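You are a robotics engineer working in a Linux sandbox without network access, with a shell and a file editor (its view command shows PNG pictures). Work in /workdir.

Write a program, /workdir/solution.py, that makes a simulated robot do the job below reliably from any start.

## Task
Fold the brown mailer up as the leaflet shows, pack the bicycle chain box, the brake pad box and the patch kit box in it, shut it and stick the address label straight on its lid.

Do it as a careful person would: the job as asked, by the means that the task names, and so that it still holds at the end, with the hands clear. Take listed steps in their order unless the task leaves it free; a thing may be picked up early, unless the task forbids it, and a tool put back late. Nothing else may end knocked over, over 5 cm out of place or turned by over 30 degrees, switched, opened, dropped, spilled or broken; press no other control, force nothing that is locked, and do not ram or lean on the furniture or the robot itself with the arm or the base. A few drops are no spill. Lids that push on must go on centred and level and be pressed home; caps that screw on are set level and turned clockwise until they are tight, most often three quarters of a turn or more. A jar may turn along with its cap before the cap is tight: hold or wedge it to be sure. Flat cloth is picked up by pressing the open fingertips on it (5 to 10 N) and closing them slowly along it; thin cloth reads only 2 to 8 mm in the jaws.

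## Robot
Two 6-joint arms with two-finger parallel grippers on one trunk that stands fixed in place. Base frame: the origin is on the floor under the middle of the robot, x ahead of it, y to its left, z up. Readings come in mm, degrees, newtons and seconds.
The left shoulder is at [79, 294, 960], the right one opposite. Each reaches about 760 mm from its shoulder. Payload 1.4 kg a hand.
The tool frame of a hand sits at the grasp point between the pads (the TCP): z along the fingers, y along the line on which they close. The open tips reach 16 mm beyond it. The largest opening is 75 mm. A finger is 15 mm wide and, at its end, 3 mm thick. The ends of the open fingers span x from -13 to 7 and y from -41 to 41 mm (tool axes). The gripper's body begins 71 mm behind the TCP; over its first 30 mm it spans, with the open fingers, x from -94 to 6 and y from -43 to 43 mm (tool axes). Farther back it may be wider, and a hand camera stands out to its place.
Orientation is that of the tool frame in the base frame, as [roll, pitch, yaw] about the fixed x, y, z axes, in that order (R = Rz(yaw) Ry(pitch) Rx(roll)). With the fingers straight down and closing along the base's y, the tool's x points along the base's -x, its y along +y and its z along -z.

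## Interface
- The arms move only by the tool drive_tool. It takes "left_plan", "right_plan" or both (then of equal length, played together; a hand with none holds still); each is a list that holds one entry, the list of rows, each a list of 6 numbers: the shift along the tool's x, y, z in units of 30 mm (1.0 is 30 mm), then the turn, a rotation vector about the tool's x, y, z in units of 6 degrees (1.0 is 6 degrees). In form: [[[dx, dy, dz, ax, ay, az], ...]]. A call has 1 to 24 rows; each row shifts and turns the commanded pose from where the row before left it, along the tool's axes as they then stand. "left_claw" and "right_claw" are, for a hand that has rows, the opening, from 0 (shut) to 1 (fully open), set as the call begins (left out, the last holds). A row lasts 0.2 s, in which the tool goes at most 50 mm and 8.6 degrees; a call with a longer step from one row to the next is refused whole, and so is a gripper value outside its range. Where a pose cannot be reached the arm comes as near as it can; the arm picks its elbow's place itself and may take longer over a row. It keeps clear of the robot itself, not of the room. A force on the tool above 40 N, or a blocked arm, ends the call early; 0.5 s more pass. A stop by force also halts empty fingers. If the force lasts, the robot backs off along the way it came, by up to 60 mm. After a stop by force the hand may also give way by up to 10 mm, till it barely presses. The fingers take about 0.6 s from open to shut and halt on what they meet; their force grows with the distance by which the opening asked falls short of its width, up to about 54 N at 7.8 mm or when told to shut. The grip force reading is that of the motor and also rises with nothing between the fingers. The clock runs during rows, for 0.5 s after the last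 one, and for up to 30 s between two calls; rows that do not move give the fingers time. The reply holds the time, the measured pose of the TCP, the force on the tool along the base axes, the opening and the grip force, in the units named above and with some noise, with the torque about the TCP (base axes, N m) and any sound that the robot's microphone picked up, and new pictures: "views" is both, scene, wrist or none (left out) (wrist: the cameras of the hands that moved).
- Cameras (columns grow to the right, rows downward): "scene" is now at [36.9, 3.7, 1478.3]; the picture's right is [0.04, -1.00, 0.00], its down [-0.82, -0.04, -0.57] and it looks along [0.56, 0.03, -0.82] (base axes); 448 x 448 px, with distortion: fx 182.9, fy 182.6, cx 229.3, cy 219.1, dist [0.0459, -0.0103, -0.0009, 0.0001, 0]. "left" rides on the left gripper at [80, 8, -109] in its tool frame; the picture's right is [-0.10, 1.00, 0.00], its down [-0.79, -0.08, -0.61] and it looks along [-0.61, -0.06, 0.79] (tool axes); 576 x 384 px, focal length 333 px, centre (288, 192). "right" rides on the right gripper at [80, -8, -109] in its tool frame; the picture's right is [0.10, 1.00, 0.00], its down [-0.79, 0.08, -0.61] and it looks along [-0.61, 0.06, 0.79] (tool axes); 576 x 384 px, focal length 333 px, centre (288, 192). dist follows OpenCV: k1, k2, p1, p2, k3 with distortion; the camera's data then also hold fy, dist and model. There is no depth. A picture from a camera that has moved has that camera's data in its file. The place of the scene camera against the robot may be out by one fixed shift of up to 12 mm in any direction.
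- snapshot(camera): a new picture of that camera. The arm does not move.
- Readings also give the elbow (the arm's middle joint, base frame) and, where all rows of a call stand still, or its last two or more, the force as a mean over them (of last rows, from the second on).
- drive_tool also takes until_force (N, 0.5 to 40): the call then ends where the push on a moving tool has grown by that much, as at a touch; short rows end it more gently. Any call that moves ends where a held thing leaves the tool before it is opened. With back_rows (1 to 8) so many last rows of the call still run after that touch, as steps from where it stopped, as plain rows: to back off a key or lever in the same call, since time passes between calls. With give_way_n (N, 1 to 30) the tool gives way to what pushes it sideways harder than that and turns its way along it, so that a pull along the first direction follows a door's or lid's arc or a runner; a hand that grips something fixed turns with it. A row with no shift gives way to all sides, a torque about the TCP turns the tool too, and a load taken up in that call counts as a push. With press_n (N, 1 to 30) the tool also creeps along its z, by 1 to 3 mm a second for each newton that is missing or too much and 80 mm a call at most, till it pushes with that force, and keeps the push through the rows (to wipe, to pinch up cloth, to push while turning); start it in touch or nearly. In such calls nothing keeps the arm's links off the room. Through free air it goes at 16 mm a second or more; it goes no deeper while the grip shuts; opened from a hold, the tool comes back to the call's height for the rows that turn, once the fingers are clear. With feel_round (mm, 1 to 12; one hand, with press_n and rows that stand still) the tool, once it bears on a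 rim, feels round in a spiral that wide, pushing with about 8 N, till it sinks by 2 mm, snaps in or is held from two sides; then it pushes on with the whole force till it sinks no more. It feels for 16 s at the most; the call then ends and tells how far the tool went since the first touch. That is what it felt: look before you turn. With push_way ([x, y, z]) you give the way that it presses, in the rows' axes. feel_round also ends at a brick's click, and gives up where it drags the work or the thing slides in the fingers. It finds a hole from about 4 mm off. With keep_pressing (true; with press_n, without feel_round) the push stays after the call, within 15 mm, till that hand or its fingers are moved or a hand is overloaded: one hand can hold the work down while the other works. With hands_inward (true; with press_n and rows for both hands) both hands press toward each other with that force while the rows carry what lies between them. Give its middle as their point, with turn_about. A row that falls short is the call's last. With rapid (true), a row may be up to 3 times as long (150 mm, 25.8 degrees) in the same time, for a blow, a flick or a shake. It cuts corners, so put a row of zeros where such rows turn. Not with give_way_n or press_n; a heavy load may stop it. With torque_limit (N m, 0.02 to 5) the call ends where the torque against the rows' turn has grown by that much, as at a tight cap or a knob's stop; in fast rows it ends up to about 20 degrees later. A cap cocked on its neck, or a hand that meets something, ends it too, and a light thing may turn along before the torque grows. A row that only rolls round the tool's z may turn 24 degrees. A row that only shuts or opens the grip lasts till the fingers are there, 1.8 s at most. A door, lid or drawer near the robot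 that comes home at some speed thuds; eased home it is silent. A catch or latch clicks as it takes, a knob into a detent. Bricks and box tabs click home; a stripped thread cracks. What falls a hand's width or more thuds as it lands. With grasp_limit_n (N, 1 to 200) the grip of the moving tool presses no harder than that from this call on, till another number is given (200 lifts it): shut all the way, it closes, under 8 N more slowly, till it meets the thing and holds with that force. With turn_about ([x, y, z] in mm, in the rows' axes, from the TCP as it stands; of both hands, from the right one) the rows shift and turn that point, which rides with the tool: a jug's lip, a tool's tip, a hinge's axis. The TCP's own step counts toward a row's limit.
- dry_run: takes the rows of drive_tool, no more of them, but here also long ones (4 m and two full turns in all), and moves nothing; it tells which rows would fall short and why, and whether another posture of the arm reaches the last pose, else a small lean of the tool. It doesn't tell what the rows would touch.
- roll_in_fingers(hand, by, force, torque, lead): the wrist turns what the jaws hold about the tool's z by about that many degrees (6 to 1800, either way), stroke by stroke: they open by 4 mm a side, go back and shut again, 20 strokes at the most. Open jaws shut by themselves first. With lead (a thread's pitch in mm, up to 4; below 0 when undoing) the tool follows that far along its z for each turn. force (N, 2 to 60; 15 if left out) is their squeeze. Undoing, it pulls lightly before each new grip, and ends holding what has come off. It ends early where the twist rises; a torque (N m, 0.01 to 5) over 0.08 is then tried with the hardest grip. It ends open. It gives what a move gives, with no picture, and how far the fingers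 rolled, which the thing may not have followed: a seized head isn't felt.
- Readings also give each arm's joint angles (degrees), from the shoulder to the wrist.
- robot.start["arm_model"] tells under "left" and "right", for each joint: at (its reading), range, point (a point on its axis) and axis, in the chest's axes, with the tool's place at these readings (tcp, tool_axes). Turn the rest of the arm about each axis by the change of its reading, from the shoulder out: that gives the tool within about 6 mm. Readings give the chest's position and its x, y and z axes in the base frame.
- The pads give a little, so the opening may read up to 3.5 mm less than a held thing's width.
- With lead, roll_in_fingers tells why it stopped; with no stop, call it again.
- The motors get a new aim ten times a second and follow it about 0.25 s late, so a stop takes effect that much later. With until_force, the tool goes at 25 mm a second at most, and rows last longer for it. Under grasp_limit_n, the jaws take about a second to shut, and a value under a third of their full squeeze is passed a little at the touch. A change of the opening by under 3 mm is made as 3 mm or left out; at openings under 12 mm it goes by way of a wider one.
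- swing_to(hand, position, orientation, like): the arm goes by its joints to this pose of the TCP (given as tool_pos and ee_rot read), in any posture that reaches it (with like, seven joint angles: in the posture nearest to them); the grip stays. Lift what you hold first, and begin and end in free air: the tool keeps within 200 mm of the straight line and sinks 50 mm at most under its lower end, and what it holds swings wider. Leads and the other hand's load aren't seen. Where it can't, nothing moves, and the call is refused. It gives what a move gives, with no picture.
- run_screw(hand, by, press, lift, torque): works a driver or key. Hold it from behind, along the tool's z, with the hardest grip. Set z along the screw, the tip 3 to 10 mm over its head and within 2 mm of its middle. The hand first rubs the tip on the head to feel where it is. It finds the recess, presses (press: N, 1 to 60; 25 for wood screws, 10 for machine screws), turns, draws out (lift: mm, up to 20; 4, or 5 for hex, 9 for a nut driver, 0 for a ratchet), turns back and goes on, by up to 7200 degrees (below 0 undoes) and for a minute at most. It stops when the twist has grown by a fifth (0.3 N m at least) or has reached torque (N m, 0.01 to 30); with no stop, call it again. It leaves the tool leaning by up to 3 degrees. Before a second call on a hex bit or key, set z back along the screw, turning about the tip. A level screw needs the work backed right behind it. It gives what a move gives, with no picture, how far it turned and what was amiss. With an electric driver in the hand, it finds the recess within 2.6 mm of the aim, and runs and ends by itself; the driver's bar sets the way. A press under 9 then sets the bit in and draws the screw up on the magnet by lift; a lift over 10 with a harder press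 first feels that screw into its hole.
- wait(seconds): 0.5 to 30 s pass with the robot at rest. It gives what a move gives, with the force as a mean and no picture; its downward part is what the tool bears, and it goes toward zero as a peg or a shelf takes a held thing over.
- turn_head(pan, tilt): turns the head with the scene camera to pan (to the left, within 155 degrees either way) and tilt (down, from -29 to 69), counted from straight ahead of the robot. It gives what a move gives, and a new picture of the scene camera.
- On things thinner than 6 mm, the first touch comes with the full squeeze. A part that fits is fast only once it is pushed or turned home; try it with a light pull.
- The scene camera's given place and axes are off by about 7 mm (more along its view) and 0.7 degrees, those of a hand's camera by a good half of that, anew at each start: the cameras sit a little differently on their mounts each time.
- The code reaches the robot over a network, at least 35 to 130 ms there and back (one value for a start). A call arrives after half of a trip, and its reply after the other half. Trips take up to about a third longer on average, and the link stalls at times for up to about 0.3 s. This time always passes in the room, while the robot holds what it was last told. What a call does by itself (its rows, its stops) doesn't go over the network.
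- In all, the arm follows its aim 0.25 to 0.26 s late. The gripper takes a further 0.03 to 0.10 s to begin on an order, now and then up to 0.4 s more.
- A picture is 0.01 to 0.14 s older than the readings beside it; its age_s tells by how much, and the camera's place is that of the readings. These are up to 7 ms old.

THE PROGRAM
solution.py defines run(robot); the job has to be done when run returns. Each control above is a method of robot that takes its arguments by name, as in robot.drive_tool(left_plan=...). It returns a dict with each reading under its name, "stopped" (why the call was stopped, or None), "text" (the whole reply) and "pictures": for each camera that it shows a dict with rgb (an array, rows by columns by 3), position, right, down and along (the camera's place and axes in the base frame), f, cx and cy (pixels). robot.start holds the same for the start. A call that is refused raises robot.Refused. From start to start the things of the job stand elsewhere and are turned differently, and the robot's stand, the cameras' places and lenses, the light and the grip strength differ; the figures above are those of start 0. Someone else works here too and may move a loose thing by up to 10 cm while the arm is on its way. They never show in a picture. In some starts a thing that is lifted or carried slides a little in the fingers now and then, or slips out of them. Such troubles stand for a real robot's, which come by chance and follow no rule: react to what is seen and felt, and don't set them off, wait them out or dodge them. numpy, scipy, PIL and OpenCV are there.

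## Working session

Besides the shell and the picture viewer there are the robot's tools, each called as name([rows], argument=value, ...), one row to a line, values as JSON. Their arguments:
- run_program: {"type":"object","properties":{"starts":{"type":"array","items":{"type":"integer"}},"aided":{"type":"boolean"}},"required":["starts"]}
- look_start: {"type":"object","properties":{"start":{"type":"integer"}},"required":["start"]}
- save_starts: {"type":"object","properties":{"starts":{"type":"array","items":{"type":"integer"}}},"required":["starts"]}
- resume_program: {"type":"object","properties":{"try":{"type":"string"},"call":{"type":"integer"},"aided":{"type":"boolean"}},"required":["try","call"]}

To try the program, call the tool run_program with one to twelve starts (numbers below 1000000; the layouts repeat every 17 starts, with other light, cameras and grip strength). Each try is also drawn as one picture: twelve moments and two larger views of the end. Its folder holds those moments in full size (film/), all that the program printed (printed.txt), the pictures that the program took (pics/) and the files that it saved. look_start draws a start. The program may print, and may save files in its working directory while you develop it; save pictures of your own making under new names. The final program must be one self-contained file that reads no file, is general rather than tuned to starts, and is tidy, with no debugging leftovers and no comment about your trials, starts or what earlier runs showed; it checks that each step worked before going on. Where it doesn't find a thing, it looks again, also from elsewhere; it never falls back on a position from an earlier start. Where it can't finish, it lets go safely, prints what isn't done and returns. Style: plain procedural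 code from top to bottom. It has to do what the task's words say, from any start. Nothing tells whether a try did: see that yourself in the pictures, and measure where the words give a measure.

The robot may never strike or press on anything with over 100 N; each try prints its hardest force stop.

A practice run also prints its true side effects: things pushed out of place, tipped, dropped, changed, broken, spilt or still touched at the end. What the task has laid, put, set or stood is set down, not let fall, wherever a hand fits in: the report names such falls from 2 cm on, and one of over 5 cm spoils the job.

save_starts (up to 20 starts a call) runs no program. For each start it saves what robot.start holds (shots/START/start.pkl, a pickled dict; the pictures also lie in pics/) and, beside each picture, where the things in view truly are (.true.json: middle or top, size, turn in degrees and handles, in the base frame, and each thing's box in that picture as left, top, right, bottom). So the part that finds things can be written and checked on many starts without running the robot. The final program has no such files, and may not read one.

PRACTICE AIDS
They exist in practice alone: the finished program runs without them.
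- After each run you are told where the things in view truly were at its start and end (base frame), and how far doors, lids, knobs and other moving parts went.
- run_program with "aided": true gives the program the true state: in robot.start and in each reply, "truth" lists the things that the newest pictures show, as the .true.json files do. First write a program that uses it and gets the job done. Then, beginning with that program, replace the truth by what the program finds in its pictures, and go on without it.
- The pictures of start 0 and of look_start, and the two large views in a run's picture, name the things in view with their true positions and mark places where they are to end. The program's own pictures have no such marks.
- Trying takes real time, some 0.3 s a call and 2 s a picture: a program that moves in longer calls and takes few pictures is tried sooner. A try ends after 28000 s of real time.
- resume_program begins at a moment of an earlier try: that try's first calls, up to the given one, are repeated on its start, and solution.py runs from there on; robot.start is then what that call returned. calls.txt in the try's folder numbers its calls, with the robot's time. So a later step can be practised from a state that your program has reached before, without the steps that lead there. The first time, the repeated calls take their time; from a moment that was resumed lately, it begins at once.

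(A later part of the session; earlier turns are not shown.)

```bash
cd /workdir; cat final/c_*; cat final/d_*
```

```text
#: What the program knows, kept in S. A hand's errors are six joint offsets, a turn and a shift of its camera, and a shift of its arm
S = {}
BOXES = {'bicycle chain box': (2, (95, 45, 20)), 'brake pad box': (0, (70, 42, 18)), 'patch kit box': (1, (75, 38, 20))}
LABEL_SIZE = (85, 60, 0)
LABEL_HEIGHT = 825.5
PARK = {hand: (np.array([230, 300.*SIDE[hand], 960]), rot_z(-30*SIDE[hand])@DOWN) for hand in HANDS}
def require(condition, trouble):
    if not condition: raise RuntimeError(trouble)
def reach(hand, pose):
    """How many degrees a pose leaves to the nearest joint limit, the arm's stretch counted alike; negative if out of reach."""
    q, slack = solve(hand, pose); q = q-S['error'][hand][:6]
    return min(*(q-JOINT_LOW), *(JOINT_HIGH-q), slack/1.5)
def read_pose(hand): return np.array(S['read'][hand+'_tool_pos'], float), Rotation.from_euler('xyz', S['read'][hand+'_ee_rot'], degrees=True).as_matrix()
def width_of(hand): return S['read'][hand+'_width']
def truly(hand, pose, error=None):
    """Where the hand truly is when it reads this pose."""
    error = S['error'][hand] if error is None else error
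    return moved(forward(hand, inverse(hand, pose)+error[:6]), error[12:])
def reading_for(hand, pose):
    """The command that takes the hand to this pose, or as near as its joints allow."""
    error = S['error'][hand]; require(reach(hand, pose) > -20, 'the '+hand+' arm cannot reach there')
    return forward(hand, np.clip(inverse(hand, moved(pose, -error[12:]))-error[:6], JOINT_LOW+.5, JOINT_HIGH-.5))
def pose_of(hand): return truly(hand, read_pose(hand))
def aim_of(hand): return truly(hand, S['command'][hand])
def tip_of(hand, tip=TIP):
    p, R = pose_of(hand)
    return p+R@tip
def with_tip(point, R, tip=TIP): return point-R@tip, R
#: Moving
def note(reply): S['read'] = reply; S['clicks'] += 'click' in reply['text']
def drive(commands, claw=None, **options):
    """Sends the hands through lists of commanded poses, one for each row."""
    count = max(len(poses) for poses in commands.values()); commands = {hand: (poses+poses[-1:]*count)[:count] for hand, poses in commands.items()}
    for first in range(0, count, 24):
        call = dict(options)
        for hand, poses in commands.items():
            poses = [S['command'][hand]]+poses[first:first+24]
            call[hand+'_plan'] = [[np.r_[R.T@(b-a)/30, turn_of(R.T@T)/6].tolist() for (a, R), (b, T) in zip(poses, poses[1:])]]
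            if claw is not None and first == 0: call[hand+'_claw'] = float(np.clip(claw/75, 0, 1))
        note(S['robot'].drive_tool(**call))
        if S['read']['stopped']: return carry_on({hand: poses[first:] for hand, poses in commands.items()})
        short = {hand: float(mm) for hand, mm in re.findall(r'(left|right) hand out of reach.*?short by ([\d.]+) mm', S['read']['text'])}; S['astray'].update(short)
        S['command'].update({hand: poses[first:first+24][-1] if short.get(hand, 0) < 8 else read_pose(hand) for hand, poses in commands.items()})
        require(max(short.values(), default=0) < 8, 'an arm fell short of its pose')
def carry_on(commands):
    """A stop takes both commands back to where the hands are. Where card has only slid from open jaws, the move is finished."""
    stopped = S['read']['stopped']; wanted = S['command']; S['command'] = {hand: read_pose(hand) for hand in HANDS}
    require('held thing' in stopped and not S['carried'], 'the arm was stopped: '+stopped)
    for hand in S['held']: go(hand, truly(hand, wanted[hand]), step=10)
    row = re.search(r'row (\d+)', stopped); row = int(row[1])-1 if row else -1
    drive({hand: rows_through(hand, [truly(hand, pose) for pose in poses[row:]], 10, 5) for hand, poses in commands.items()})
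def rows_through(hand, poses, step, twist):
    rows = []; last = aim_of(hand)
    for pose in poses:
        count = math.ceil(max(norm(pose[0]-last[0])/step, norm(turn_of(last[1].T@pose[1]))/twist, 1e-6))
        rows += [reading_for(hand, between(last, pose, (i+1)/count)) for i in range(count)]; last = pose
    return rows
def go(hand, *poses, step=25., twist=7., rest=0, claw=None, **options):
    """Moves in straight lines through the poses; claw is the opening in mm."""
    rows = rows_through(hand, poses, step, twist)
    drive({hand: rows+rows[-1:]*rest}, claw, **options)
def grip(hand, claw, rows=2, **options): drive({hand: [S['command'][hand]]*rows}, claw, **options)
def pause(seconds): note(S['robot'].wait(seconds=seconds))
def settle(hand, pose):
    """Corrects the command until the soft arm rests at the pose."""
    for _ in range(3):
        p, R = pose_of(hand); aim = aim_of(hand)
        if norm(pose[0]-p) < .8: return
        require(norm(aim[0]-p) < 40, 'something is in the way of the '+hand+' arm')
        go(hand, (aim[0]+pose[0]-p, pose[1]@R.T@aim[1]))
def sag(hand): return aim_of(hand)[0]-pose_of(hand)[0]
def pushing(hand, pose, force, tip=TIP, torque=0*Z):
    """The aim that makes the tip, resting at this pose, push with this force and twist with this torque (N m)."""
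    q = inverse(hand, pose); _, points, axes = chain(hand, q)
    bend = np.degrees((axes*(np.cross((pose[0]+pose[1]@tip-points)/1000, force)+torque)).sum(1)/JOINT_STIFFNESS)
    return forward(hand, q+bend+JOINT_STICTION*np.tanh(bend/.2))
def lag(hand): return inverse(hand, S['command'][hand])-inverse(hand, read_pose(hand))
def track(hand, *poses, limit=16., **options):
    """Follows the poses one by one, leading each by the lag that the load causes, up to about limit newtons."""
    most = np.array([4, 6, 5, 16, 14, 8])
    for pose in poses:
        share = min(1, limit/(norm(S['read'][hand+'_wrist_force'])+1e-9))
        go(hand, forward(hand, inverse(hand, pose)+np.clip(lag(hand)*share, -most, most)), **options)
def arrive(hand, pose, within=1.2, tries=5, **options):
    """Pushes on until the tip has reached the pose."""
    for _ in range(tries):
        if norm(tip_of(hand)-pose[0]-pose[1]@TIP) < within: return
        track(hand, pose, rest=1, **options)
def ease(hand, *poses, **options):
    """Goes through the poses while the lead fades."""
    lead = lag(hand)
    go(hand, *[forward(hand, inverse(hand, pose)+lead*(1-(i+1)/len(poses))) for i, pose in enumerate(poses)], **options)
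def relax(hand):
    """Takes the command back to where the hand is, so that it does not jump when it lets go."""
    go(hand, pose_of(hand), step=10, rest=1)
def withdraw(hand, distance): go(hand, backed(aim_of(hand), distance))
#: Keeping clear of things. A block is a rotation, a middle and half its size
def block(place, size, base=TABLE, offset=0.):
    R = rot_z(place[2])
    return R, np.array([place[0], place[1], base+size[2]/2])+offset*R[:, 1], np.array(size)/2
BODY = [block((0, 0, 0), (160, 160, 1500), 0), block((0, 0, 0), (334, 872, 856), 0), block((60, 290, 0), (128, 76, 986), 0), block((60, -290, 0), (128, 76, 986), 0)]
def mailer_blocks():
    return [(R, R@(outline.max(0)+outline.min(0))/2+t, np.ptp(outline, axis=0)/2+Z*CARD/2) for R, t, outline in zip(*panel_poses(S['place'], S['angles']), OUTLINES)]
def room_blocks():
    """The table, what stands behind and beside it, and the robot's own body."""
    front, right, left = S['table']
    return [block((front+350, (left+right)/2, 0), (700, 950, 100), TABLE-100), block((front+580, (left+right)/2, 0), (200, 950, 400)), block((600, left+170, 0), (1200, 300, 130)), block((600, left+250, 0), (1200, 300, 450)), *BODY]
def dispenser_blocks():
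    if 'label' not in S['things']: return []
    return [block(S['things']['label'], (124, 122, 77), offset=53), block(S['things']['label'], (85, 60, 4), LABEL_HEIGHT-2)]
def fixed_blocks(): return room_blocks()+dispenser_blocks()
def box_blocks(but=None): return [block(place, BOXES[name][1]) for name, place in S['things'].items() if name in BOXES and name != but]
def surroundings(but=None): return fixed_blocks()+box_blocks(but)+(mailer_blocks() if S['place'] is not None else [])
def beads(hand, pose, width):
    """The arm from above its elbow, and what it carries, as points and their radii."""
    *parts, (upper_arm, radius) = arm_parts(hand, pose, width); parts += [(upper_arm[:4], radius), (pose[0]+S['load'][hand]@pose[1].T, 0)]
    return np.vstack([points for points, radius in parts]), np.concatenate([[radius]*len(points) for points, radius in parts])
def other_arm(hand): return beads(OTHER[hand], pose_of(OTHER[hand]), width_of(OTHER[hand]))
def distance_to(blocks, points, radii=0):
    R, middle, half = map(np.array, zip(*blocks)); beyond = abs((points-middle[:, None])@R)-half[:, None]
    return (np.linalg.norm(beyond.clip(0), axis=2)+beyond.max(2).clip(None, 0)-radii).min()
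def gap_between(a, b):
    """The room between two sets of beads, with a margin round the arms' links."""
    (points, radii), (others, other_radii) = a, b
    return (cdist(points, others)-(radii+13*(radii > 30))[:, None]-(other_radii+13*(other_radii > 30))).min()
def joint_path(hand, a, b, step, twist):
    """The poses after a on the way to b, with all joints turning evenly."""
    coarse = [forward(hand, a+(b-a)*share) for share in np.linspace(0, 1, 7)]
    count = math.ceil(6*max(max(norm(q[0]-p[0])/step, norm(turn_of(p[1].T@q[1]))/twist, 1e-3) for p, q in zip(coarse, coarse[1:])))
    return [forward(hand, a+(b-a)*(i+1)/count) for i in range(count)]
def route(hand, goal, width):
    """Joint angles to pass on the way to the goal, chosen to keep clear of everything known."""
    blocks = surroundings(); other = other_arm(hand)
    def cost(a, b):
        arms = [beads(hand, pose, width) for pose in joint_path(hand, a, b, 22, 9)]
        room = np.array([min(distance_to(blocks, *arm), gap_between(arm, other)+4) for arm in arms])
        return (1+np.exp((14-room.clip(-25))/4)).sum(), room.min()
    start = aim_of(hand); ends = [inverse(hand, start), inverse(hand, goal)]
    if cost(*ends)[1] > 18: return ends
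    out = np.array([-50, 60*SIDE[hand], 50]); middle = between(start, goal, .5)
    vias = [via for pose in (start, goal) for via in (backed(pose, 60), moved(pose, 70*Z), moved(pose, out))]+[moved(middle, 110*Z), moved(middle, 2*out), PARK[hand]]
    nodes = ends+[inverse(hand, via) for via in vias if reach(hand, via) > 2]; costs = np.zeros((len(nodes), len(nodes)))
    for i, j in zip(*np.triu_indices(len(nodes), 1)): costs[i, j] = cost(nodes[i], nodes[j])[0]+2
    before = shortest_path(costs, directed=False, indices=1, return_predecessors=True)[1]; path = [0]
    while path[-1] != 1: path.append(before[path[-1]])
    LOG('route', hand, path, min(cost(nodes[i], nodes[j])[1] for i, j in zip(path, path[1:])))
    return [nodes[i] for i in path]
def travel(hand, goal, claw=None):
    """Moves through free air to the goal. The opening is set on the way or, where there is no room for that, at the goal."""
    early = claw is not None and distance_to(surroundings(), *beads(hand, aim_of(hand), claw)) > 25
    nodes = route(hand, goal, claw if early else width_of(hand)); rows = []
    for a, b in zip(nodes, nodes[1:]):
        rows += [reading_for(hand, pose) for pose in joint_path(hand, a, b, 36, 7.5)]; rows.append(rows[-1])
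    if early: drive({hand: rows}, claw, grasp_limit_n=200)
    else: drive({hand: rows})
    if claw is not None and abs(claw-width_of(hand)) > 1.5: grip(hand, claw, 3, grasp_limit_n=200)
def park(*hands):
    """Moves the hands out of the way, and makes sure that the robot holds the command that the program thinks it has."""
    for hand in hands:
        if norm(aim_of(hand)[0]-PARK[hand][0]) > 8: travel(hand, PARK[hand])
        if hand in S['astray'] or norm(sag(hand)) > 14 or norm(turn_of(pose_of(hand)[1].T@aim_of(hand)[1])) > 4:
            p, R = S['command'][hand]; LOG('resync', hand, sag(hand)); S['astray'].discard(hand)
            note(S['robot'].swing_to(hand=hand, position=p.tolist(), orientation=Rotation.from_matrix(R).as_euler('xyz', degrees=True).tolist(), like=S['read'][hand+'_joint angles']))
#: Poses in the mailer's frame, mirrored for the hand
def axes_for(hand, place=None): return rot_z((S['place'] if place is None else place)[2])*[-SIDE[hand], 1, 1]
def way(hand, v): return axes_for(hand)@np.asarray(v, float)
def spot(hand, point): return np.array([*S['place'][:2], TABLE])+way(hand, point)
def put(hand, point, R, tip=TIP): return with_tip(spot(hand, point), R, tip)
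def got(hand, tip=TIP): return (tip_of(hand, tip)-spot(hand, 0*Z))@axes_for(hand)
def facing(hand, fingers, camera):
    """The orientation with the fingers along one direction and the camera on the side of another."""
    z = unit(way(hand, fingers)); y = unit(cross(z, way(hand, camera)))
    return np.array([cross(y, z), y, z]).T
def leaning(hand, yaw, out=0., near=0.):
    """Fingers down, the camera to the front (yaw 0) or outward (yaw 90); then the hand leans outward and to the front."""
    lean = turn([near, out, 0])
    return facing(hand, lean@-Z, lean@[sin(yaw), -cos(yaw), 0])
def finger(hand, R, width, side):
    """The tip, in the tool's frame, of the finger that lies on this side."""
    return TIP+Y*np.sign(R[:, 1]@way(hand, side))*(width/2+1.7)
def nose(hand, R, ahead):
    """The part of the shut fingertips that is foremost in this direction."""
    return TIP+[7, 3, 0]*np.tanh(3*way(hand, ahead)@R)
#: Looking. One Kalman filter holds the errors of both hands and of the scene camera, and the mailer's place
PARTS = {'left': slice(0, 15), 'right': slice(15, 30), 'scene': slice(30, 36)}
PLACE = slice(36, 39)
HAND_DOUBT = [.6, .8, .8, 2.5, 2.5, 2.5, .4, .4, .4, 5, 5, 6, 5, 4, 3]
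WALL_STATES = [(outer, top, inner) for outer in (0, 15, 30, 45, 60, 75) for top, inner in ((0, 0), (25, 5), (54, 6), (60, 35), (65, 70))]+[(90, 83, 97)]
def begin(robot):
    S.update(robot=robot, read=robot.start, clicks=0, things={}, packed=[], locked=set(), astray=set(), labelled=False, askew=0., held={}, carried={}, place=None, table=np.array([250., -450, 500]), angles=dict.fromkeys(NAMES, 0.))
    S['error'] = {name: np.zeros(part.stop-part.start) for name, part in PARTS.items()}
    S['doubt'] = np.diag(np.square(HAND_DOUBT*2+[.7, .7, .7, 8, 8, 10]+[50, 50, 20.]))
    S['command'] = {hand: read_pose(hand) for hand in HANDS}
    S['load'] = {hand: np.zeros((0, 3)) for hand in HANDS}
def camera_pose(shot, error):
    """The true axes and place of the camera that took a shot, given its errors."""
    if shot['camera'] == 'scene': return np.array([shot['right'], shot['down'], shot['along']]).T@turn(error[:3]), shot['position']+error[3:]
    p, R = truly(shot['camera'], shot['arms'][shot['camera']][0], error); eye, axes = CAMERA_MOUNT[shot['camera']]
    return R@axes@turn(error[6:9]), p+R@(eye+error[9:12])
def shoot(camera):
    picture = S['robot'].snapshot(camera=camera)['pictures'][camera]
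    return dict(picture, camera=camera, arms={hand: (read_pose(hand), width_of(hand)) for hand in HANDS})
def view_of(shot):
    parts = [part for hand, (pose, width) in shot['arms'].items() for part in arm_parts(hand, truly(hand, pose), width)]
    return make_view(shot, *camera_pose(shot, S['error'][shot['camera']]), parts)
def observe(views, place, angles, place_doubt, angle_doubt, spans=(9, 6, 4, 3), least=.6):
    """Fits the mailer, starting from place and angles, and takes a good fit into the filter. Returns the share found and the samples."""
    doubt = S['doubt'].copy(); jump = place-S['place']; jump[2] = wrap(jump[2])
    doubt[PLACE, PLACE] += np.diag(np.square(place_doubt)+(norm(jump[:2]) > 8)*jump**2)
    slopes = np.zeros((20+6*len(views), 39)); slopes[:3, PLACE] = np.eye(3); noise = [1e-3]*3+[max(angle_doubt[name], .01) for name in NAMES]
    for i, view in enumerate(views):
        error = S['error'][view['camera']]; noise += [.02]*3+[.1]*3 if view['camera'] == 'scene' else [.3]*3+[.8]*3
        for j, e in enumerate(np.eye(len(error))):
            R, eye = camera_pose(view, error+.05*e); slopes[20+6*i:26+6*i, PARTS[view['camera']].start+j] = np.r_[turn_of(view['R'].T@R), eye-view['eye']]/.05
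    prior = slopes@doubt@slopes.T+np.diag(np.square(noise)); rest = np.r_[[angles[name] for name in NAMES], np.zeros(6*len(views))]; mean = np.r_[place-jump, rest]
    x, covariance, share, count = fit_mailer(views, np.r_[place, rest], mean, prior, spans)
    if share >= least:
        gain = doubt@slopes.T@np.linalg.inv(prior); change = gain@(x-mean); S['doubt'] = doubt+gain@(covariance-prior)@gain.T
        S['place'] = np.array([x[0], x[1], wrap(x[2]+90)-90]); S['angles'] = dict(zip(NAMES, x[3:20]))
        for name, part in PARTS.items(): S['error'][name] = S['error'][name]+change[part]
    return share, count
def loose_creases():
    """The creases that no locked side wall holds fast."""
    fast = [hand+' '+part for hand in S['locked'] for part in ('outer', 'top', 'inner', 'front ear', 'back ear')]
    return [name for name in NAMES if name not in fast]
def doubts(fold, tilt=0.): return {**dict.fromkeys(NAMES, 0.), **dict.fromkeys(loose_creases(), fold), 'floor': tilt}
def scene_view(): return view_of(shoot('scene'))
def find_mailer():
    """Searches the whole table for the mailer with the scene camera, the hands out of the way."""
    for aside in (0, 1, 2):
        for hand in HANDS:
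            if aside: travel(hand, moved(PARK[hand], np.array([-20*aside, 25*aside*SIDE[hand], 50*aside])))
            else: park(hand)
        view = scene_view(); S['table'] = table_edges(view); front, right, left = S['table']
        trials = [(x, y, yaw) for x in np.arange(front+60, front+330, 45) for y in np.arange(right+200, left-150, 45) for yaw in range(-260, 90, 20)]
        scores = np.array([likeness([view], trial, S['angles']) for trial in trials])
        places = [search_place([view], trials[i], S['angles'], (16, 8, 4, 2)) for i in np.argsort(-scores)[:8]]
        S['place'] = max(places, key=lambda place: likeness([view], place, S['angles']))
        share = observe([view], S['place'], S['angles'], (40, 40, 20), doubts(.5), least=.35)[0]; LOG('found', S['place'], S['table'], share)
        if share >= .35: return
    require(False, 'the mailer was not found')
def viewpoint(hand, target, yaw, pitch, roll, distance):
    """A pose whose camera sees the target beside the fingers. The hand leans and turns more where it needs the room."""
    options = []; blocks = fixed_blocks(); other = other_arm(hand)
    for aside in (0, 15, 30, 45):
        for more in (0, 5, 10, 15, 20, 25, 30, -5, -10, -15, -20):
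            R = rot_z(-SIDE[hand]*(yaw+aside))@rot_y(-pitch-more)@rot_x(SIDE[hand]*roll)@DOWN
            p = target-R@(unit([-.42, 0, .9])*distance+CAMERA_MOUNT[hand][0]); pose = (np.array([p[0], p[1], max(p[2], target[2]+60)]), R); arm = beads(hand, pose, 75)
            options.append((min(reach(hand, pose), distance_to(blocks, *arm)/5, gap_between(arm, other)/4), pose))
            if options[-1][0] >= 6: return pose
    return max(options, key=lambda option: option[0])[1]
def fit_camera_mount(hand, shots):
    """Finds where a camera sits on its hand from where it sees the fingertips."""
    tips = [(shot, find_tips(shot, hand, shot['arms'][hand][1])) for shot in shots]; tips = [(shot, found) for shot, found in tips if found is not None]; eye, R = CAMERA_MOUNT[hand]
    def misses(x):
        seen = [project(dict(shot, R=R@turn(x[:3]), eye=eye+x[3:]), tip_corners(shot['arms'][hand][1]))-found for shot, found in tips]
        return np.r_[np.ravel(seen)/.8, x/HAND_DOUBT[6:12]]
    fit = least_squares(misses, np.zeros(6), loss='soft_l1'); part = slice(PARTS[hand].start+6, PARTS[hand].start+12)
    S['error'][hand][6:12] = fit.x; S['doubt'][part, part] = np.linalg.inv(fit.jac.T@fit.jac); LOG('mount', hand, [int(shot['arms'][hand][1]) for shot, found in tips], fit.x, abs(fit.fun).max())
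def calibrate():
    """Learns each arm's errors from pictures of the flat blank in varied postures."""
    shots = []
    for hand in HANDS:
        for yaw, pitch, roll, distance, claw in ((0, 5, 0, 350, 75), (75, 5, 0, 330, 0), (10, 15, -30, 330, 75), (45, 25, 15, 320, 0), (0, 35, 0, 260, 75), (0, 20, -42, 250, 0), (90, 35, 10, 270, 40)):
            travel(hand, viewpoint(hand, spot(hand, (0, 15, 0)), yaw, pitch, roll, distance)); grip(hand, claw, 3); shots.append(shoot(hand))
        park(hand); fit_camera_mount(hand, [shot for shot in shots if shot['camera'] == hand])
    doubt = S['doubt'].copy(); first = S['place']; shots.append(shoot('scene'))
    for _ in range(2):
        S['doubt'] = doubt.copy(); S['place'] = first; good = []
        for shot in shots:
            view = view_of(shot)
            for steps in ((), (8, 4, 2), (32, 16, 8, 4, 2)):
                place = search_place([view], S['place'], S['angles'], steps)
                if observe([view], place, dict.fromkeys(NAMES, 0.), (.1, .1, .05), doubts(.3), (20, 14, 9, 6, 4, 3), .72)[0] >= .72:
                    good.append(shot['camera'])
                    break
    S['table'] = table_edges(view_of(shots[-1])); LOG('table', S['table']); LOG('errors', len(good), *S['error'].values(), S['place'])
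    require(min(good.count(hand) for hand in HANDS) >= 3, 'the cameras could not be calibrated on the blank')
def begun(name):
    """Whether the job has got far enough for this crease to have been folded."""
    hand, _, part = name.partition(' ')
    if part.endswith('ear'): return not blank()
    if part in ('outer', 'top', 'inner'): return not open_ears(hand)
    return name in ('floor', 'front', 'back') or len(S['packed']) == len(BOXES)
def read_mailer(views, changed):
    """Searches place and fold angles in the views, starting from what was seen last and from the changes that are expected."""
    expected = {**S['angles'], **changed}; starts = []
    names = [name for name in loose_creases() if (name in changed or not S['held']) and (name != 'floor' or expected['floor'] > 1)]
    for angles in (expected, S['angles']):
        place = search_place(views, S['place'], angles, (2,) if S['held'] else (32, 16, 8, 4, 2)); starts.append((likeness(views, place, angles), place, angles))
    _, place, angles = max(starts, key=lambda start: start[0])
    for hand in HANDS:
        if hand+' outer' in names and begun(hand+' outer'):
            trials = [angles]+[{**angles, hand+' outer': outer, hand+' top': top, hand+' inner': inner} for outer, top, inner in WALL_STATES]
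            angles = max(trials, key=lambda trial: likeness(views, place, trial)+3*(trial is angles))
    for offsets, among in ((np.arange(-120, 121, 12), list(filter(begun, names))), (np.array([-16, -8, -4, 4, 8, 16]), names)):
        angles = search_angles(views, place, angles, expected, among, offsets); place = search_place(views, place, angles, (1,) if S['held'] else (4, 2, 1))
    return observe(views, place, angles, (10, 10, 5), {**doubts(6., 6.*('floor' in names)), 'lid': 3})[0]
def overlook(hand, yaw):
    """A view of the whole mailer or, while the other hand holds it, of this hand's half."""
    if OTHER[hand] in S['held']: return viewpoint(hand, spot(hand, (100, -5, 20)), yaw, 24, 0, 300)
    return viewpoint(hand, spot(hand, (0, 15, 40)), yaw, 12, 0, 340)
def look(expected=None, hands=HANDS):
    """Measures the mailer with the cameras of these hands; expected names the fold angles that should have changed."""
    for attempt in range(3):
        before = S['angles']; S['angles'] = {**before, **(expected or {})}; shots = []
        for hand in hands:
            for yaw in (50,) if len(hands) == 2 else (75, 10):
                travel(hand, overlook(hand, yaw-15*attempt), 0); shots.append(shoot(hand))
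            park(hand)
        S['angles'] = before; aimed = S['place']; share = read_mailer([view_of(shot) for shot in shots], expected or {}); LOG('look', share)
        if share >= .6 and norm((S['place']-aimed)[:2]) < 60: return
        if share >= .6: expected = None
        elif len(hands) == 2: find_mailer()
    require(False, 'the mailer could not be measured')
def sight(hand, shift=1.):
    """Checks from close by that the mailer lies within about shift of where it was seen, and refines where the hand is against it."""
    view = view_of(shoot(hand)); poses = panel_poses(S['place'], S['angles']); inside = view['card'][silhouette(view, poses) > 0]
    share, count = observe([view], S['place'], S['angles'], (shift, shift, shift/2), doubts(2., 2.*(S['angles']['floor'] > 1)), (int(10+2*shift), 9, 6, 4, 3), .65); LOG('sight', hand, share, count)
    require(share > .3 or count < 40 or (inside < 0).mean() < .15, 'the mailer is not where it was seen')
def table_grid(z, round_place=None):
    front, right, left = S['table']
    if round_place is None: return grid(np.arange(front-10, front+470, 4.), np.arange(right, left-10, 4.), z)
    return grid(*[round_place[i]+np.arange(-150, 151, 4.) for i in (0, 1)], z)
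def spot_thing(name, view, round_place=None):
    if name == 'label': return spot_label(view, LABEL_SIZE, table_grid(LABEL_HEIGHT, round_place))
    return spot_box(view, *BOXES[name], table_grid(TABLE+15, round_place))
def nearer_hand(place): return 'left' if place[1] > 40 else 'right'
def keep_thing(name, place): S['things'][name] = np.array([place[0], place[1], wrap(place[2]+90, 180)-90])
def find_things(names):
    """Finds the boxes or the label roughly, from more and more places until all are seen well."""
    park(*HANDS); best = dict.fromkeys(names, .33); sweeps = [(hand, (x, y*SIDE[hand], TABLE)) for x, y in ((400, 360), (540, 300), (340, 200), (560, 100), (520, 440)) for hand in HANDS]
    for hand, target in [('scene', None), ('left', None), ('right', None)]+sweeps:
        unsure = [name for name in names if best[name] < (.7 if name == 'label' else .58)]
        if not unsure: return
        if target: travel(hand, viewpoint(hand, np.array(target), 0, 5, 0, 380), 0)
        view = view_of(shoot(hand))
        for name in unsure:
            place, share = spot_thing(name, view)
            if share > best[name]: best[name] = share; keep_thing(name, place)
        if target: park(hand)
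        LOG('things', hand, list(best.values()))
    require(min(best.values()) > .33, 'not found: '+', '.join(name for name in names if best[name] <= .33))
def look_at(hand, name):
    """Measures a box or the label from close by."""
    for attempt, (yaw, distance) in enumerate(((0, 290), (25, 330), (0, 310), (-25, 330), (10, 350))):
        if attempt == 2: find_things([name])
        place = S['things'][name]; height = LABEL_HEIGHT if name == 'label' else TABLE+15; heading = -SIDE[hand]*atan(place[1]-300*SIDE[hand], place[0]-60)
        travel(hand, viewpoint(hand, np.array([*place[:2], height]), heading+yaw, 15 if name == 'label' else 0, 0, distance), 0)
        seen, share = spot_thing(name, view_of(shoot(hand)), place); LOG('look at', name, seen, share)
        if share > (.6 if name == 'label' else .4): keep_thing(name, seen)
        if share > (.75 if name == 'label' else .6) and norm((seen-place)[:2]) < 45: return S['things'][name]
    require(False, 'the '+name+' could not be measured')
```

```bash
cd /workdir; cat final/e_*
```

```text
#: Holding the mailer down and moving it
TIP_EDGE = np.array([5, 0, 16.])
CREASES = {'front': np.array([0, -49.2, 1.5]), 'back': np.array([0, 49.2, 1.5]), 'side': np.array([88.4, 0, 1.5])}
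def rising(wall, a):
    """The direction in which a wall points when it is folded up by a."""
    return {'front': -Y, 'back': Y, 'side': X}[wall]*cos(a)+Z*sin(a)
def blank(): return bool(max(S['angles']['front'], S['angles']['back']) < 25)
def expect(angles): S['angles'] = {**S['angles'], **angles}
def press(hand, point, R, force, tip=TIP, height=45):
    """Holds the mailer down at a point with the shut fingertips."""
    travel(hand, put(hand, point+height*Z, R, tip), 0); sight(hand); pose = put(hand, point, R, tip)
    go(hand, moved(pose, 8*Z), pose, pushing(hand, pose, -force*Z, tip), step=8, rest=1); S['held'][hand] = pose
def release(hand, height=50):
    pose = S['held'].pop(hand); go(hand, pose, moved(pose, height*Z), step=12)
def hold_flap(hand, force): press(hand, np.array([114, 12, 3]), facing(hand, (-.533, .308, -.788), (-.5, -.866, 0)), force, height=25)
def hold_floor(hand): press(hand, np.array([23, -3, 3]), leaning(hand, 90, 35.5, 7), 22)
def side_hand(hand, out, near=37): return facing(hand, (-sin(out)*cos(near), sin(near), -cos(out)*cos(near)), (-sin(out)*sin(near), -cos(near), -cos(out)*sin(near)))
def hold_wall(hand):
    """Pinches a locked side wall and bears down on it."""
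    def at(z): return put(hand, (85, 4-z/2, z), side_hand(hand, 0, 42))
    travel(hand, at(85), 34); sight(hand); go(hand, at(70)); settle(hand, at(70)); go(hand, at(38), step=10, rest=1); grip(hand, 0, 5, grasp_limit_n=30)
    require(3 < width_of(hand) < 14, 'the side wall is not between the fingers')
    S['held'][hand] = pose_of(hand); go(hand, pushing(hand, pose_of(hand), -14*Z), step=8, rest=1); LOG('@wall', hand)
def leave_wall(hand):
    S['held'].pop(hand); relax(hand); grip(hand, 30, 3); withdraw(hand, 60); park(hand)
def slide(goal, force=8.):
    """Drags the mailer toward a place, at most 35 degrees round, with a fingertip of each hand."""
    start = S['place']; change = (goal-start)*1.12; change[2] = np.clip(wrap(goal[2]-start[2])*1.12, -35, 35); change[:2] *= min(1, 150/(norm(change[:2])+1))
    midway = rot_z(-start[2]-change[2]/2); across = midway@-Y; across *= min(105, 72/(abs(across[1])+1e-9)); ahead = 18*midway@X
    if S['angles']['back'] > 20: across, ahead = 125*X, 0*X
    def touch(hand, share, R):
        place = start+change*share
        return with_tip(np.array([*place[:2], TABLE+CARD])+rot_z(place[2])@(ahead-SIDE[hand]*across), R)
    def room(turned):
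        rooms = [7]
        for share in (0, .5, 1):
            poses = {hand: touch(hand, share, R) for hand, R in turned.items()}; arms = [beads(hand, moved(pose, 30*Z), 0) for hand, pose in poses.items()]
            rooms += [reach(hand, pose) for hand, pose in poses.items()]+[distance_to(blocks, *arm)/4 for arm in arms]+[gap_between(*arms)/3]
        return min(rooms+[distance_to(raised, *beads(hand, touch(hand, 0, R), 0))/2 for hand, R in turned.items() if raised])
    raised = [panel for panel in mailer_blocks() if panel[1][2] > TABLE+12]; blocks = fixed_blocks()+box_blocks(); leans = ((0, 15, 90), (0, 25, 90), (12, 25, 60), (12, 15, 60), (20, 30, 60), (20, 12, 30), (0, 35, 90))
    turned = max(({hand: turn([-SIDE[hand]*out, -near, 0])@rot_z(-SIDE[hand]*yaw)@DOWN for hand in HANDS} for near, out, yaw in leans), key=room)
    for hand, R in turned.items(): travel(hand, moved(touch(hand, 0, R), 45*Z), 0)
    sight('left'); count = int((norm(change[:2])+2.2*abs(change[2]))/10)+2; paths = {}
    for hand, R in turned.items():
        def dragging(share, pull):
            onward = touch(hand, share+.5, R)[0]-touch(hand, share-.5, R)[0]
            return pushing(hand, touch(hand, share, R), force*(.55*pull*unit(onward)*min(1, norm(onward)/10)-Z))
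        poses = [moved(touch(hand, 0, R), z*Z) for z in (35, 25, 16, 8, 0)]+[dragging(0, 0)]*3+[dragging(share, 1) for share in np.linspace(0, 1, count)]
        poses += [dragging(1, 1), dragging(1, 0)]+[moved(touch(hand, 1, R), z*Z) for z in (0, 10, 25, 45)]
        rows = [reading_for(hand, pose) for pose in poses]; paths[hand] = [row for a, b in zip([S['command'][hand]]+rows, rows) for row in (between(a, b, .5), b)]
    drive(paths); S['place'] = start+change/1.12; park(*HANDS); look()
def carry(goal):
    """Takes the front wall between the fingers and moves the mailer to a place."""
    def holding(hand, slant, share):
        pose = on_wall(hand, 'front', min(S['angles']['front'], 90), 25, 38, slant); middle = spot(hand, 0*Z); change = (goal-S['place'])*share; T = rot_z(change[2])
        return middle+change*[1, 1, 0]+T@(pose[0]-middle), T@pose[1]
    def room(option): return min(8, *[reach(option[0], holding(*option, share)) for share in (0, 1)], distance_to(surroundings(), *beads(option[0], holding(*option, 0), 30)))
    hand, slant = max([(hand, slant) for slant in (35, 20, 50) for hand in HANDS], key=room)
    travel(hand, backed(holding(hand, slant, 0), 45), 30); sight(hand); go(hand, holding(hand, slant, 0), step=12); settle(hand, holding(hand, slant, 0)); grip(hand, 0, 5, grasp_limit_n=20)
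    go(hand, *[moved(holding(hand, slant, share), sag(hand)) for share in (.25, .5, .75, 1)], step=10, twist=3, rest=1); settle(hand, holding(hand, slant, 1))
    S['place'] = goal; relax(hand); grip(hand, 30, 3); withdraw(hand, 50); park(hand); look()
def misplaced(goal, distance=14, angle=4): return norm((S['place']-goal)[:2]) > distance or abs(wrap(S['place'][2]-goal[2])) > angle
def bring_to(goal, distance=14, angle=4):
    for _ in range(8):
        if not misplaced(goal, distance, angle): return
        if S['angles']['front'] > 60: carry(goal)
        else: slide(goal)
    require(not misplaced(goal, 2*distance, 2*angle), 'the mailer could not be moved to a place to work on it')
#: The front and back walls. Card springs back by two fifths, so each crease is bent far past square
def tip_up():
    """With the back wall held down, lifts the front edge by friction so that the floor stays tilted."""
    hand = 'right'; force = 7.5; pivot = np.array([62, 49.2, 0])
    R = facing(hand, (0, sin(6.5), -cos(6.5)), X); tip = finger(hand, R, 50, -Y)
    def arc(a, r): return put(hand, pivot+r*rising('front', a), R, tip)
    def push(a, r, inward, up): return pushing(hand, arc(a, r), way(hand, -inward*(rising('front', a)+.2*X)+up*rising('front', a+90)), tip)
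    def radius(): return norm((got(hand, tip)-pivot)[1:])
    travel(hand, moved(arc(0, 162), 35*Z), 50); sight(hand)
    go(hand, moved(arc(0, 162), 6*Z), push(0, 162, 0, -2), step=8, rest=1)
    go(hand, push(0, 155, 1, -2), push(0, 155, .6*force, -2), step=6, rest=1)
    go(hand, push(0, radius(), force, -2), step=6, rest=1)
    for a in range(6, 47, 8): go(hand, push(a, radius(), force, 1.5 if a > 8 else .7), step=5)
    LOG('@tipped', hand, tip); pause(2); r = radius()
    go(hand, *[push(46-22*share, r, force*(1-share), 1.5*(1-share)) for share in (.25, .5, .75, 1)], arc(24, r+22), step=6)
    look({'floor': 20}, (hand,))
def wall_hand(hand, along, slant): return facing(hand, -cos(slant)*along-sin(slant)*X, cos(slant)*X-sin(slant)*along)
def on_wall(hand, wall, a, out, up, slant):
    """The pose that pinches a wall folded by a, this far out to the side and up from its crease."""
    sideways = np.interp(a, [120, 160], [0, -25]); edge = cos(sideways)*X+sin(sideways)*rising(wall, a+90); along = rising(wall, a)
    return put(hand, CREASES[wall]+85*X+(out-85)*edge+up*along, facing(hand, -cos(slant)*along-sin(slant)*edge, cos(slant)*edge-sin(slant)*along))
def bend_pinched(hand, wall, hold, first, most, force, places):
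    """Bends a pinched wall to the angle most and eases it back, moving the mailer through the two places meanwhile."""
    def bent(a, down): return pushing(hand, on_wall(hand, wall, a, *hold), -down*Z)
    def angle():
        normal = pose_of(hand)[1][:, 1]@axes_for(hand)
        return atan(-normal@rising(wall, 0), normal[2]) % 180
    start = S['place']; path = []; a = most
    for share in np.linspace(0, 1, 11):
        S['place'] = start+(places[0]-start)*min(1, 1.6*share); path.append(bent(first+(most-first)*share, force*share**2))
    go(hand, *path, twist=5, rest=1)
    for _ in range(3):
        if abs(most-angle()) > 1.5: a += most-angle(); go(hand, bent(a, force), rest=1)
    LOG('@bent', hand, angle()); pause(3); path = []
    for share in np.linspace(0, 1, 8):
        S['place'] = places[0]+(places[1]-places[0])*max(0, 2*share-1); path.append(bent(a+(.585*most+2-a)*min(1, 1.3*share), 0))
    go(hand, *path, rest=1); relax(hand); grip(hand, 30, 3); withdraw(hand, 60)
def raise_walls():
    """Tilts the floor up, takes the front wall and stands the mailer on its back wall, which bends both creases."""
    bring_to(S['stages']['flat'], 12, 3); hand = 'right'; bent = S['angles']['floor']+S['angles']['back']
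    press('left', np.array([34, 96, 3]), facing('left', (-.78, -.19, -.596), X), 22, TIP_EDGE)
    if bent > 8: look({'floor': bent, 'back': 0}, (hand,))
    for _ in range(2):
        if S['angles']['floor'] < 12: tip_up()
    tilt = S['angles']['floor']; require(tilt >= 12, 'the front edge did not stay up')
    def carrying(a, wall=None):
        along = rising('front', np.interp(a, [20, 55, 90, 112], [45, 66, 92, 112]) if wall is None else wall)
        return put(hand, CREASES['back']+55*X+98.4*rising('front', a)+28*along, wall_hand(hand, along, 35))
    def taking(): return put(hand, CREASES['back']+55*X+126.4*rising('front', tilt), wall_hand(hand, rising('front', 48), 35))
    travel(hand, backed(taking(), 70), 40); sight(hand); go(hand, taking(), step=12); settle(hand, taking()); grip(hand, 0, 5)
    track(hand, *[carrying(a) for a in (22, 34, 46, 58, 70, 80, 90, 98, 105, 105)]); LOG('@stood', hand); pause(3)
    ease(hand, *[carrying(a) for a in (95, 80, 66)], step=12); expect({'floor': 66})
    release('left', 20); go('left', put('left', (110, 96, 80), aim_of('left')[1], TIP_EDGE)); park('left')
    go(hand, *[carrying(a, 70) for a in (50, 35, 20, 10, 5)], step=12); S['place'] = S['stages']['stood']; expect({'floor': 0})
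    go(hand, carrying(5, 70), carrying(0, 70), step=8, twist=3, rest=1)
    bend_pinched(hand, 'front', (55, 28, 35), 70, 85, 4, [S['place']]*2); expect({'front': 47, 'back': 50}); park(hand); look()
def fold_back():
    """Pinches the back wall by its left ear and bends it over."""
    bring_to(S['stages']['stood'], 35, 9); hand = 'left'; rest = S['angles']['back']; a = max(rest, 52); hold = (97, 42, 57)
    def taking(): return moved(on_wall(hand, 'back', a, *hold), way(hand, 80*(rising('back', rest)-rising('back', a)))*[1, 1, .3])
    travel(hand, backed(taking(), 50), 40); sight(hand); settle(hand, backed(taking(), 50)); track(hand, backed(taking(), 25), taking()); grip(hand, 0, 5)
    bend_pinched(hand, 'back', hold, a, 152, 7, [S['stages']['over'], S['stages']['work']-[-2, -4, 4]]); expect({'back': 84}); park(hand); look()
def fold_front():
    """Pushes the front wall over with a fingertip while the other hand holds a side flap."""
    bring_to(S['stages']['work']); hold_flap('left', 28); hand = 'right'; R = wall_hand(hand, rising('front', 54), 25); first = min(S['angles']['front']-18, 70)
    def behind(a): return put(hand, CREASES['front']-45*X+46*rising('front', a)-4.5*rising('front', a+90), R)
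    travel(hand, backed(behind(first), 50), 0); sight(hand); go(hand, behind(first), step=12)
    track(hand, *[behind(a) for a in np.linspace(first, 151, 9)[1:]]); arrive(hand, behind(151)); LOG('@front', hand); pause(3)
    ease(hand, *[behind(a) for a in np.linspace(151, 85, 6)[1:]], step=10); go(hand, behind(70), backed(behind(70), 50))
    expect({'front': 87, **{hand+' front ear': -13 for hand in HANDS}}); park(hand); release('left', 25); park('left'); look()
#: The ears. Each row of a table gives a fold angle and how the hand leans there
EAR_LEANS = {'back': [(-15, 25, 36, 27), (20, 12, 42, 27), (60, -8, 44, 28), (100, -24, 47, 29), (135, -32, 48, 30)], 'front': [(0, -45, 42, 26), (70, -30, 48, 22), (145, -30, 50, 20)]}
def lean_from(table, hand, a):
    angles, *leans = zip(*table)
    return leaning(hand, *[np.interp(a, angles, column) for column in leans])
def behind_ear(hand, wall, upright, a, out):
    """The shut fingertips behind an ear that is folded by a, this far out from its crease. At the back they slide down at the end, which keeps the wall up."""
    up = np.interp(a, [70, 110, 142], [30, 26, 14]) if wall == 'back' else 15; inward = rising(wall, upright+90); outside = sin(a)*X-cos(a)*inward; R = lean_from(EAR_LEANS[wall], hand, a)
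    return put(hand, CREASES[wall]+85*X+up*rising(wall, upright)+out*(cos(a)*X+sin(a)*inward)+1.5*outside, R, nose(hand, R, -outside))
def fold_ear(hand, wall):
    """Comes round an ear's end and pushes it round from behind. Its wall gives way a little at first."""
    def behind(a):
        gives = min(10, 91-rest)*np.interp(a, [first+15, first+45, 90, 140], [0, 1, .7, 0])
        return behind_ear(hand, wall, rest+gives, a, np.interp(a, [first, first+15], [55 if wall == 'back' else 44, 36]))
    seen = S['angles'][hand+' '+wall+' ear']; first = seen-34 if seen > 18 else -24 if wall == 'back' else -38; rest = S['angles'][wall]
    travel(hand, backed(behind(first), 50), 0); sight(hand); settle(hand, backed(behind(first), 50)); offset = sag(hand); go(hand, moved(behind(first), offset), step=12); LOG('@@start', hand)
    go(hand, *[moved(behind(a), offset) for a in np.linspace(first+15, 128, 10)], step=5); LOG('@@mid', hand); track(hand, behind(142), limit=6); arrive(hand, behind(142), 2, 3, limit=6); LOG('@ear', hand); pause(2)
    ease(hand, *[behind(a) for a in (120, 97, 75)], step=10); go(hand, behind(60), backed(behind(60), 55)); expect({hand+' '+wall+' ear': 79})
def open_ears(hand): return [wall for wall in ('back', 'front') if S['angles'][hand+' '+wall+' ear'] < 67 and S['angles'][hand+' outer'] < 20]
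def fold_ears(hand):
    holder = OTHER[hand]; bring_to(S['stages']['work'])
    if holder in S['locked']: hold_wall(holder)
    elif S['angles'][holder+' outer'] > 12: hold_floor(holder)
    else: hold_flap(holder, 18)
    for wall in open_ears(hand): fold_ear(hand, wall)
    park(hand)
    if holder in S['locked']: leave_wall(holder)
    else: release(holder); park(holder)
    look()
```

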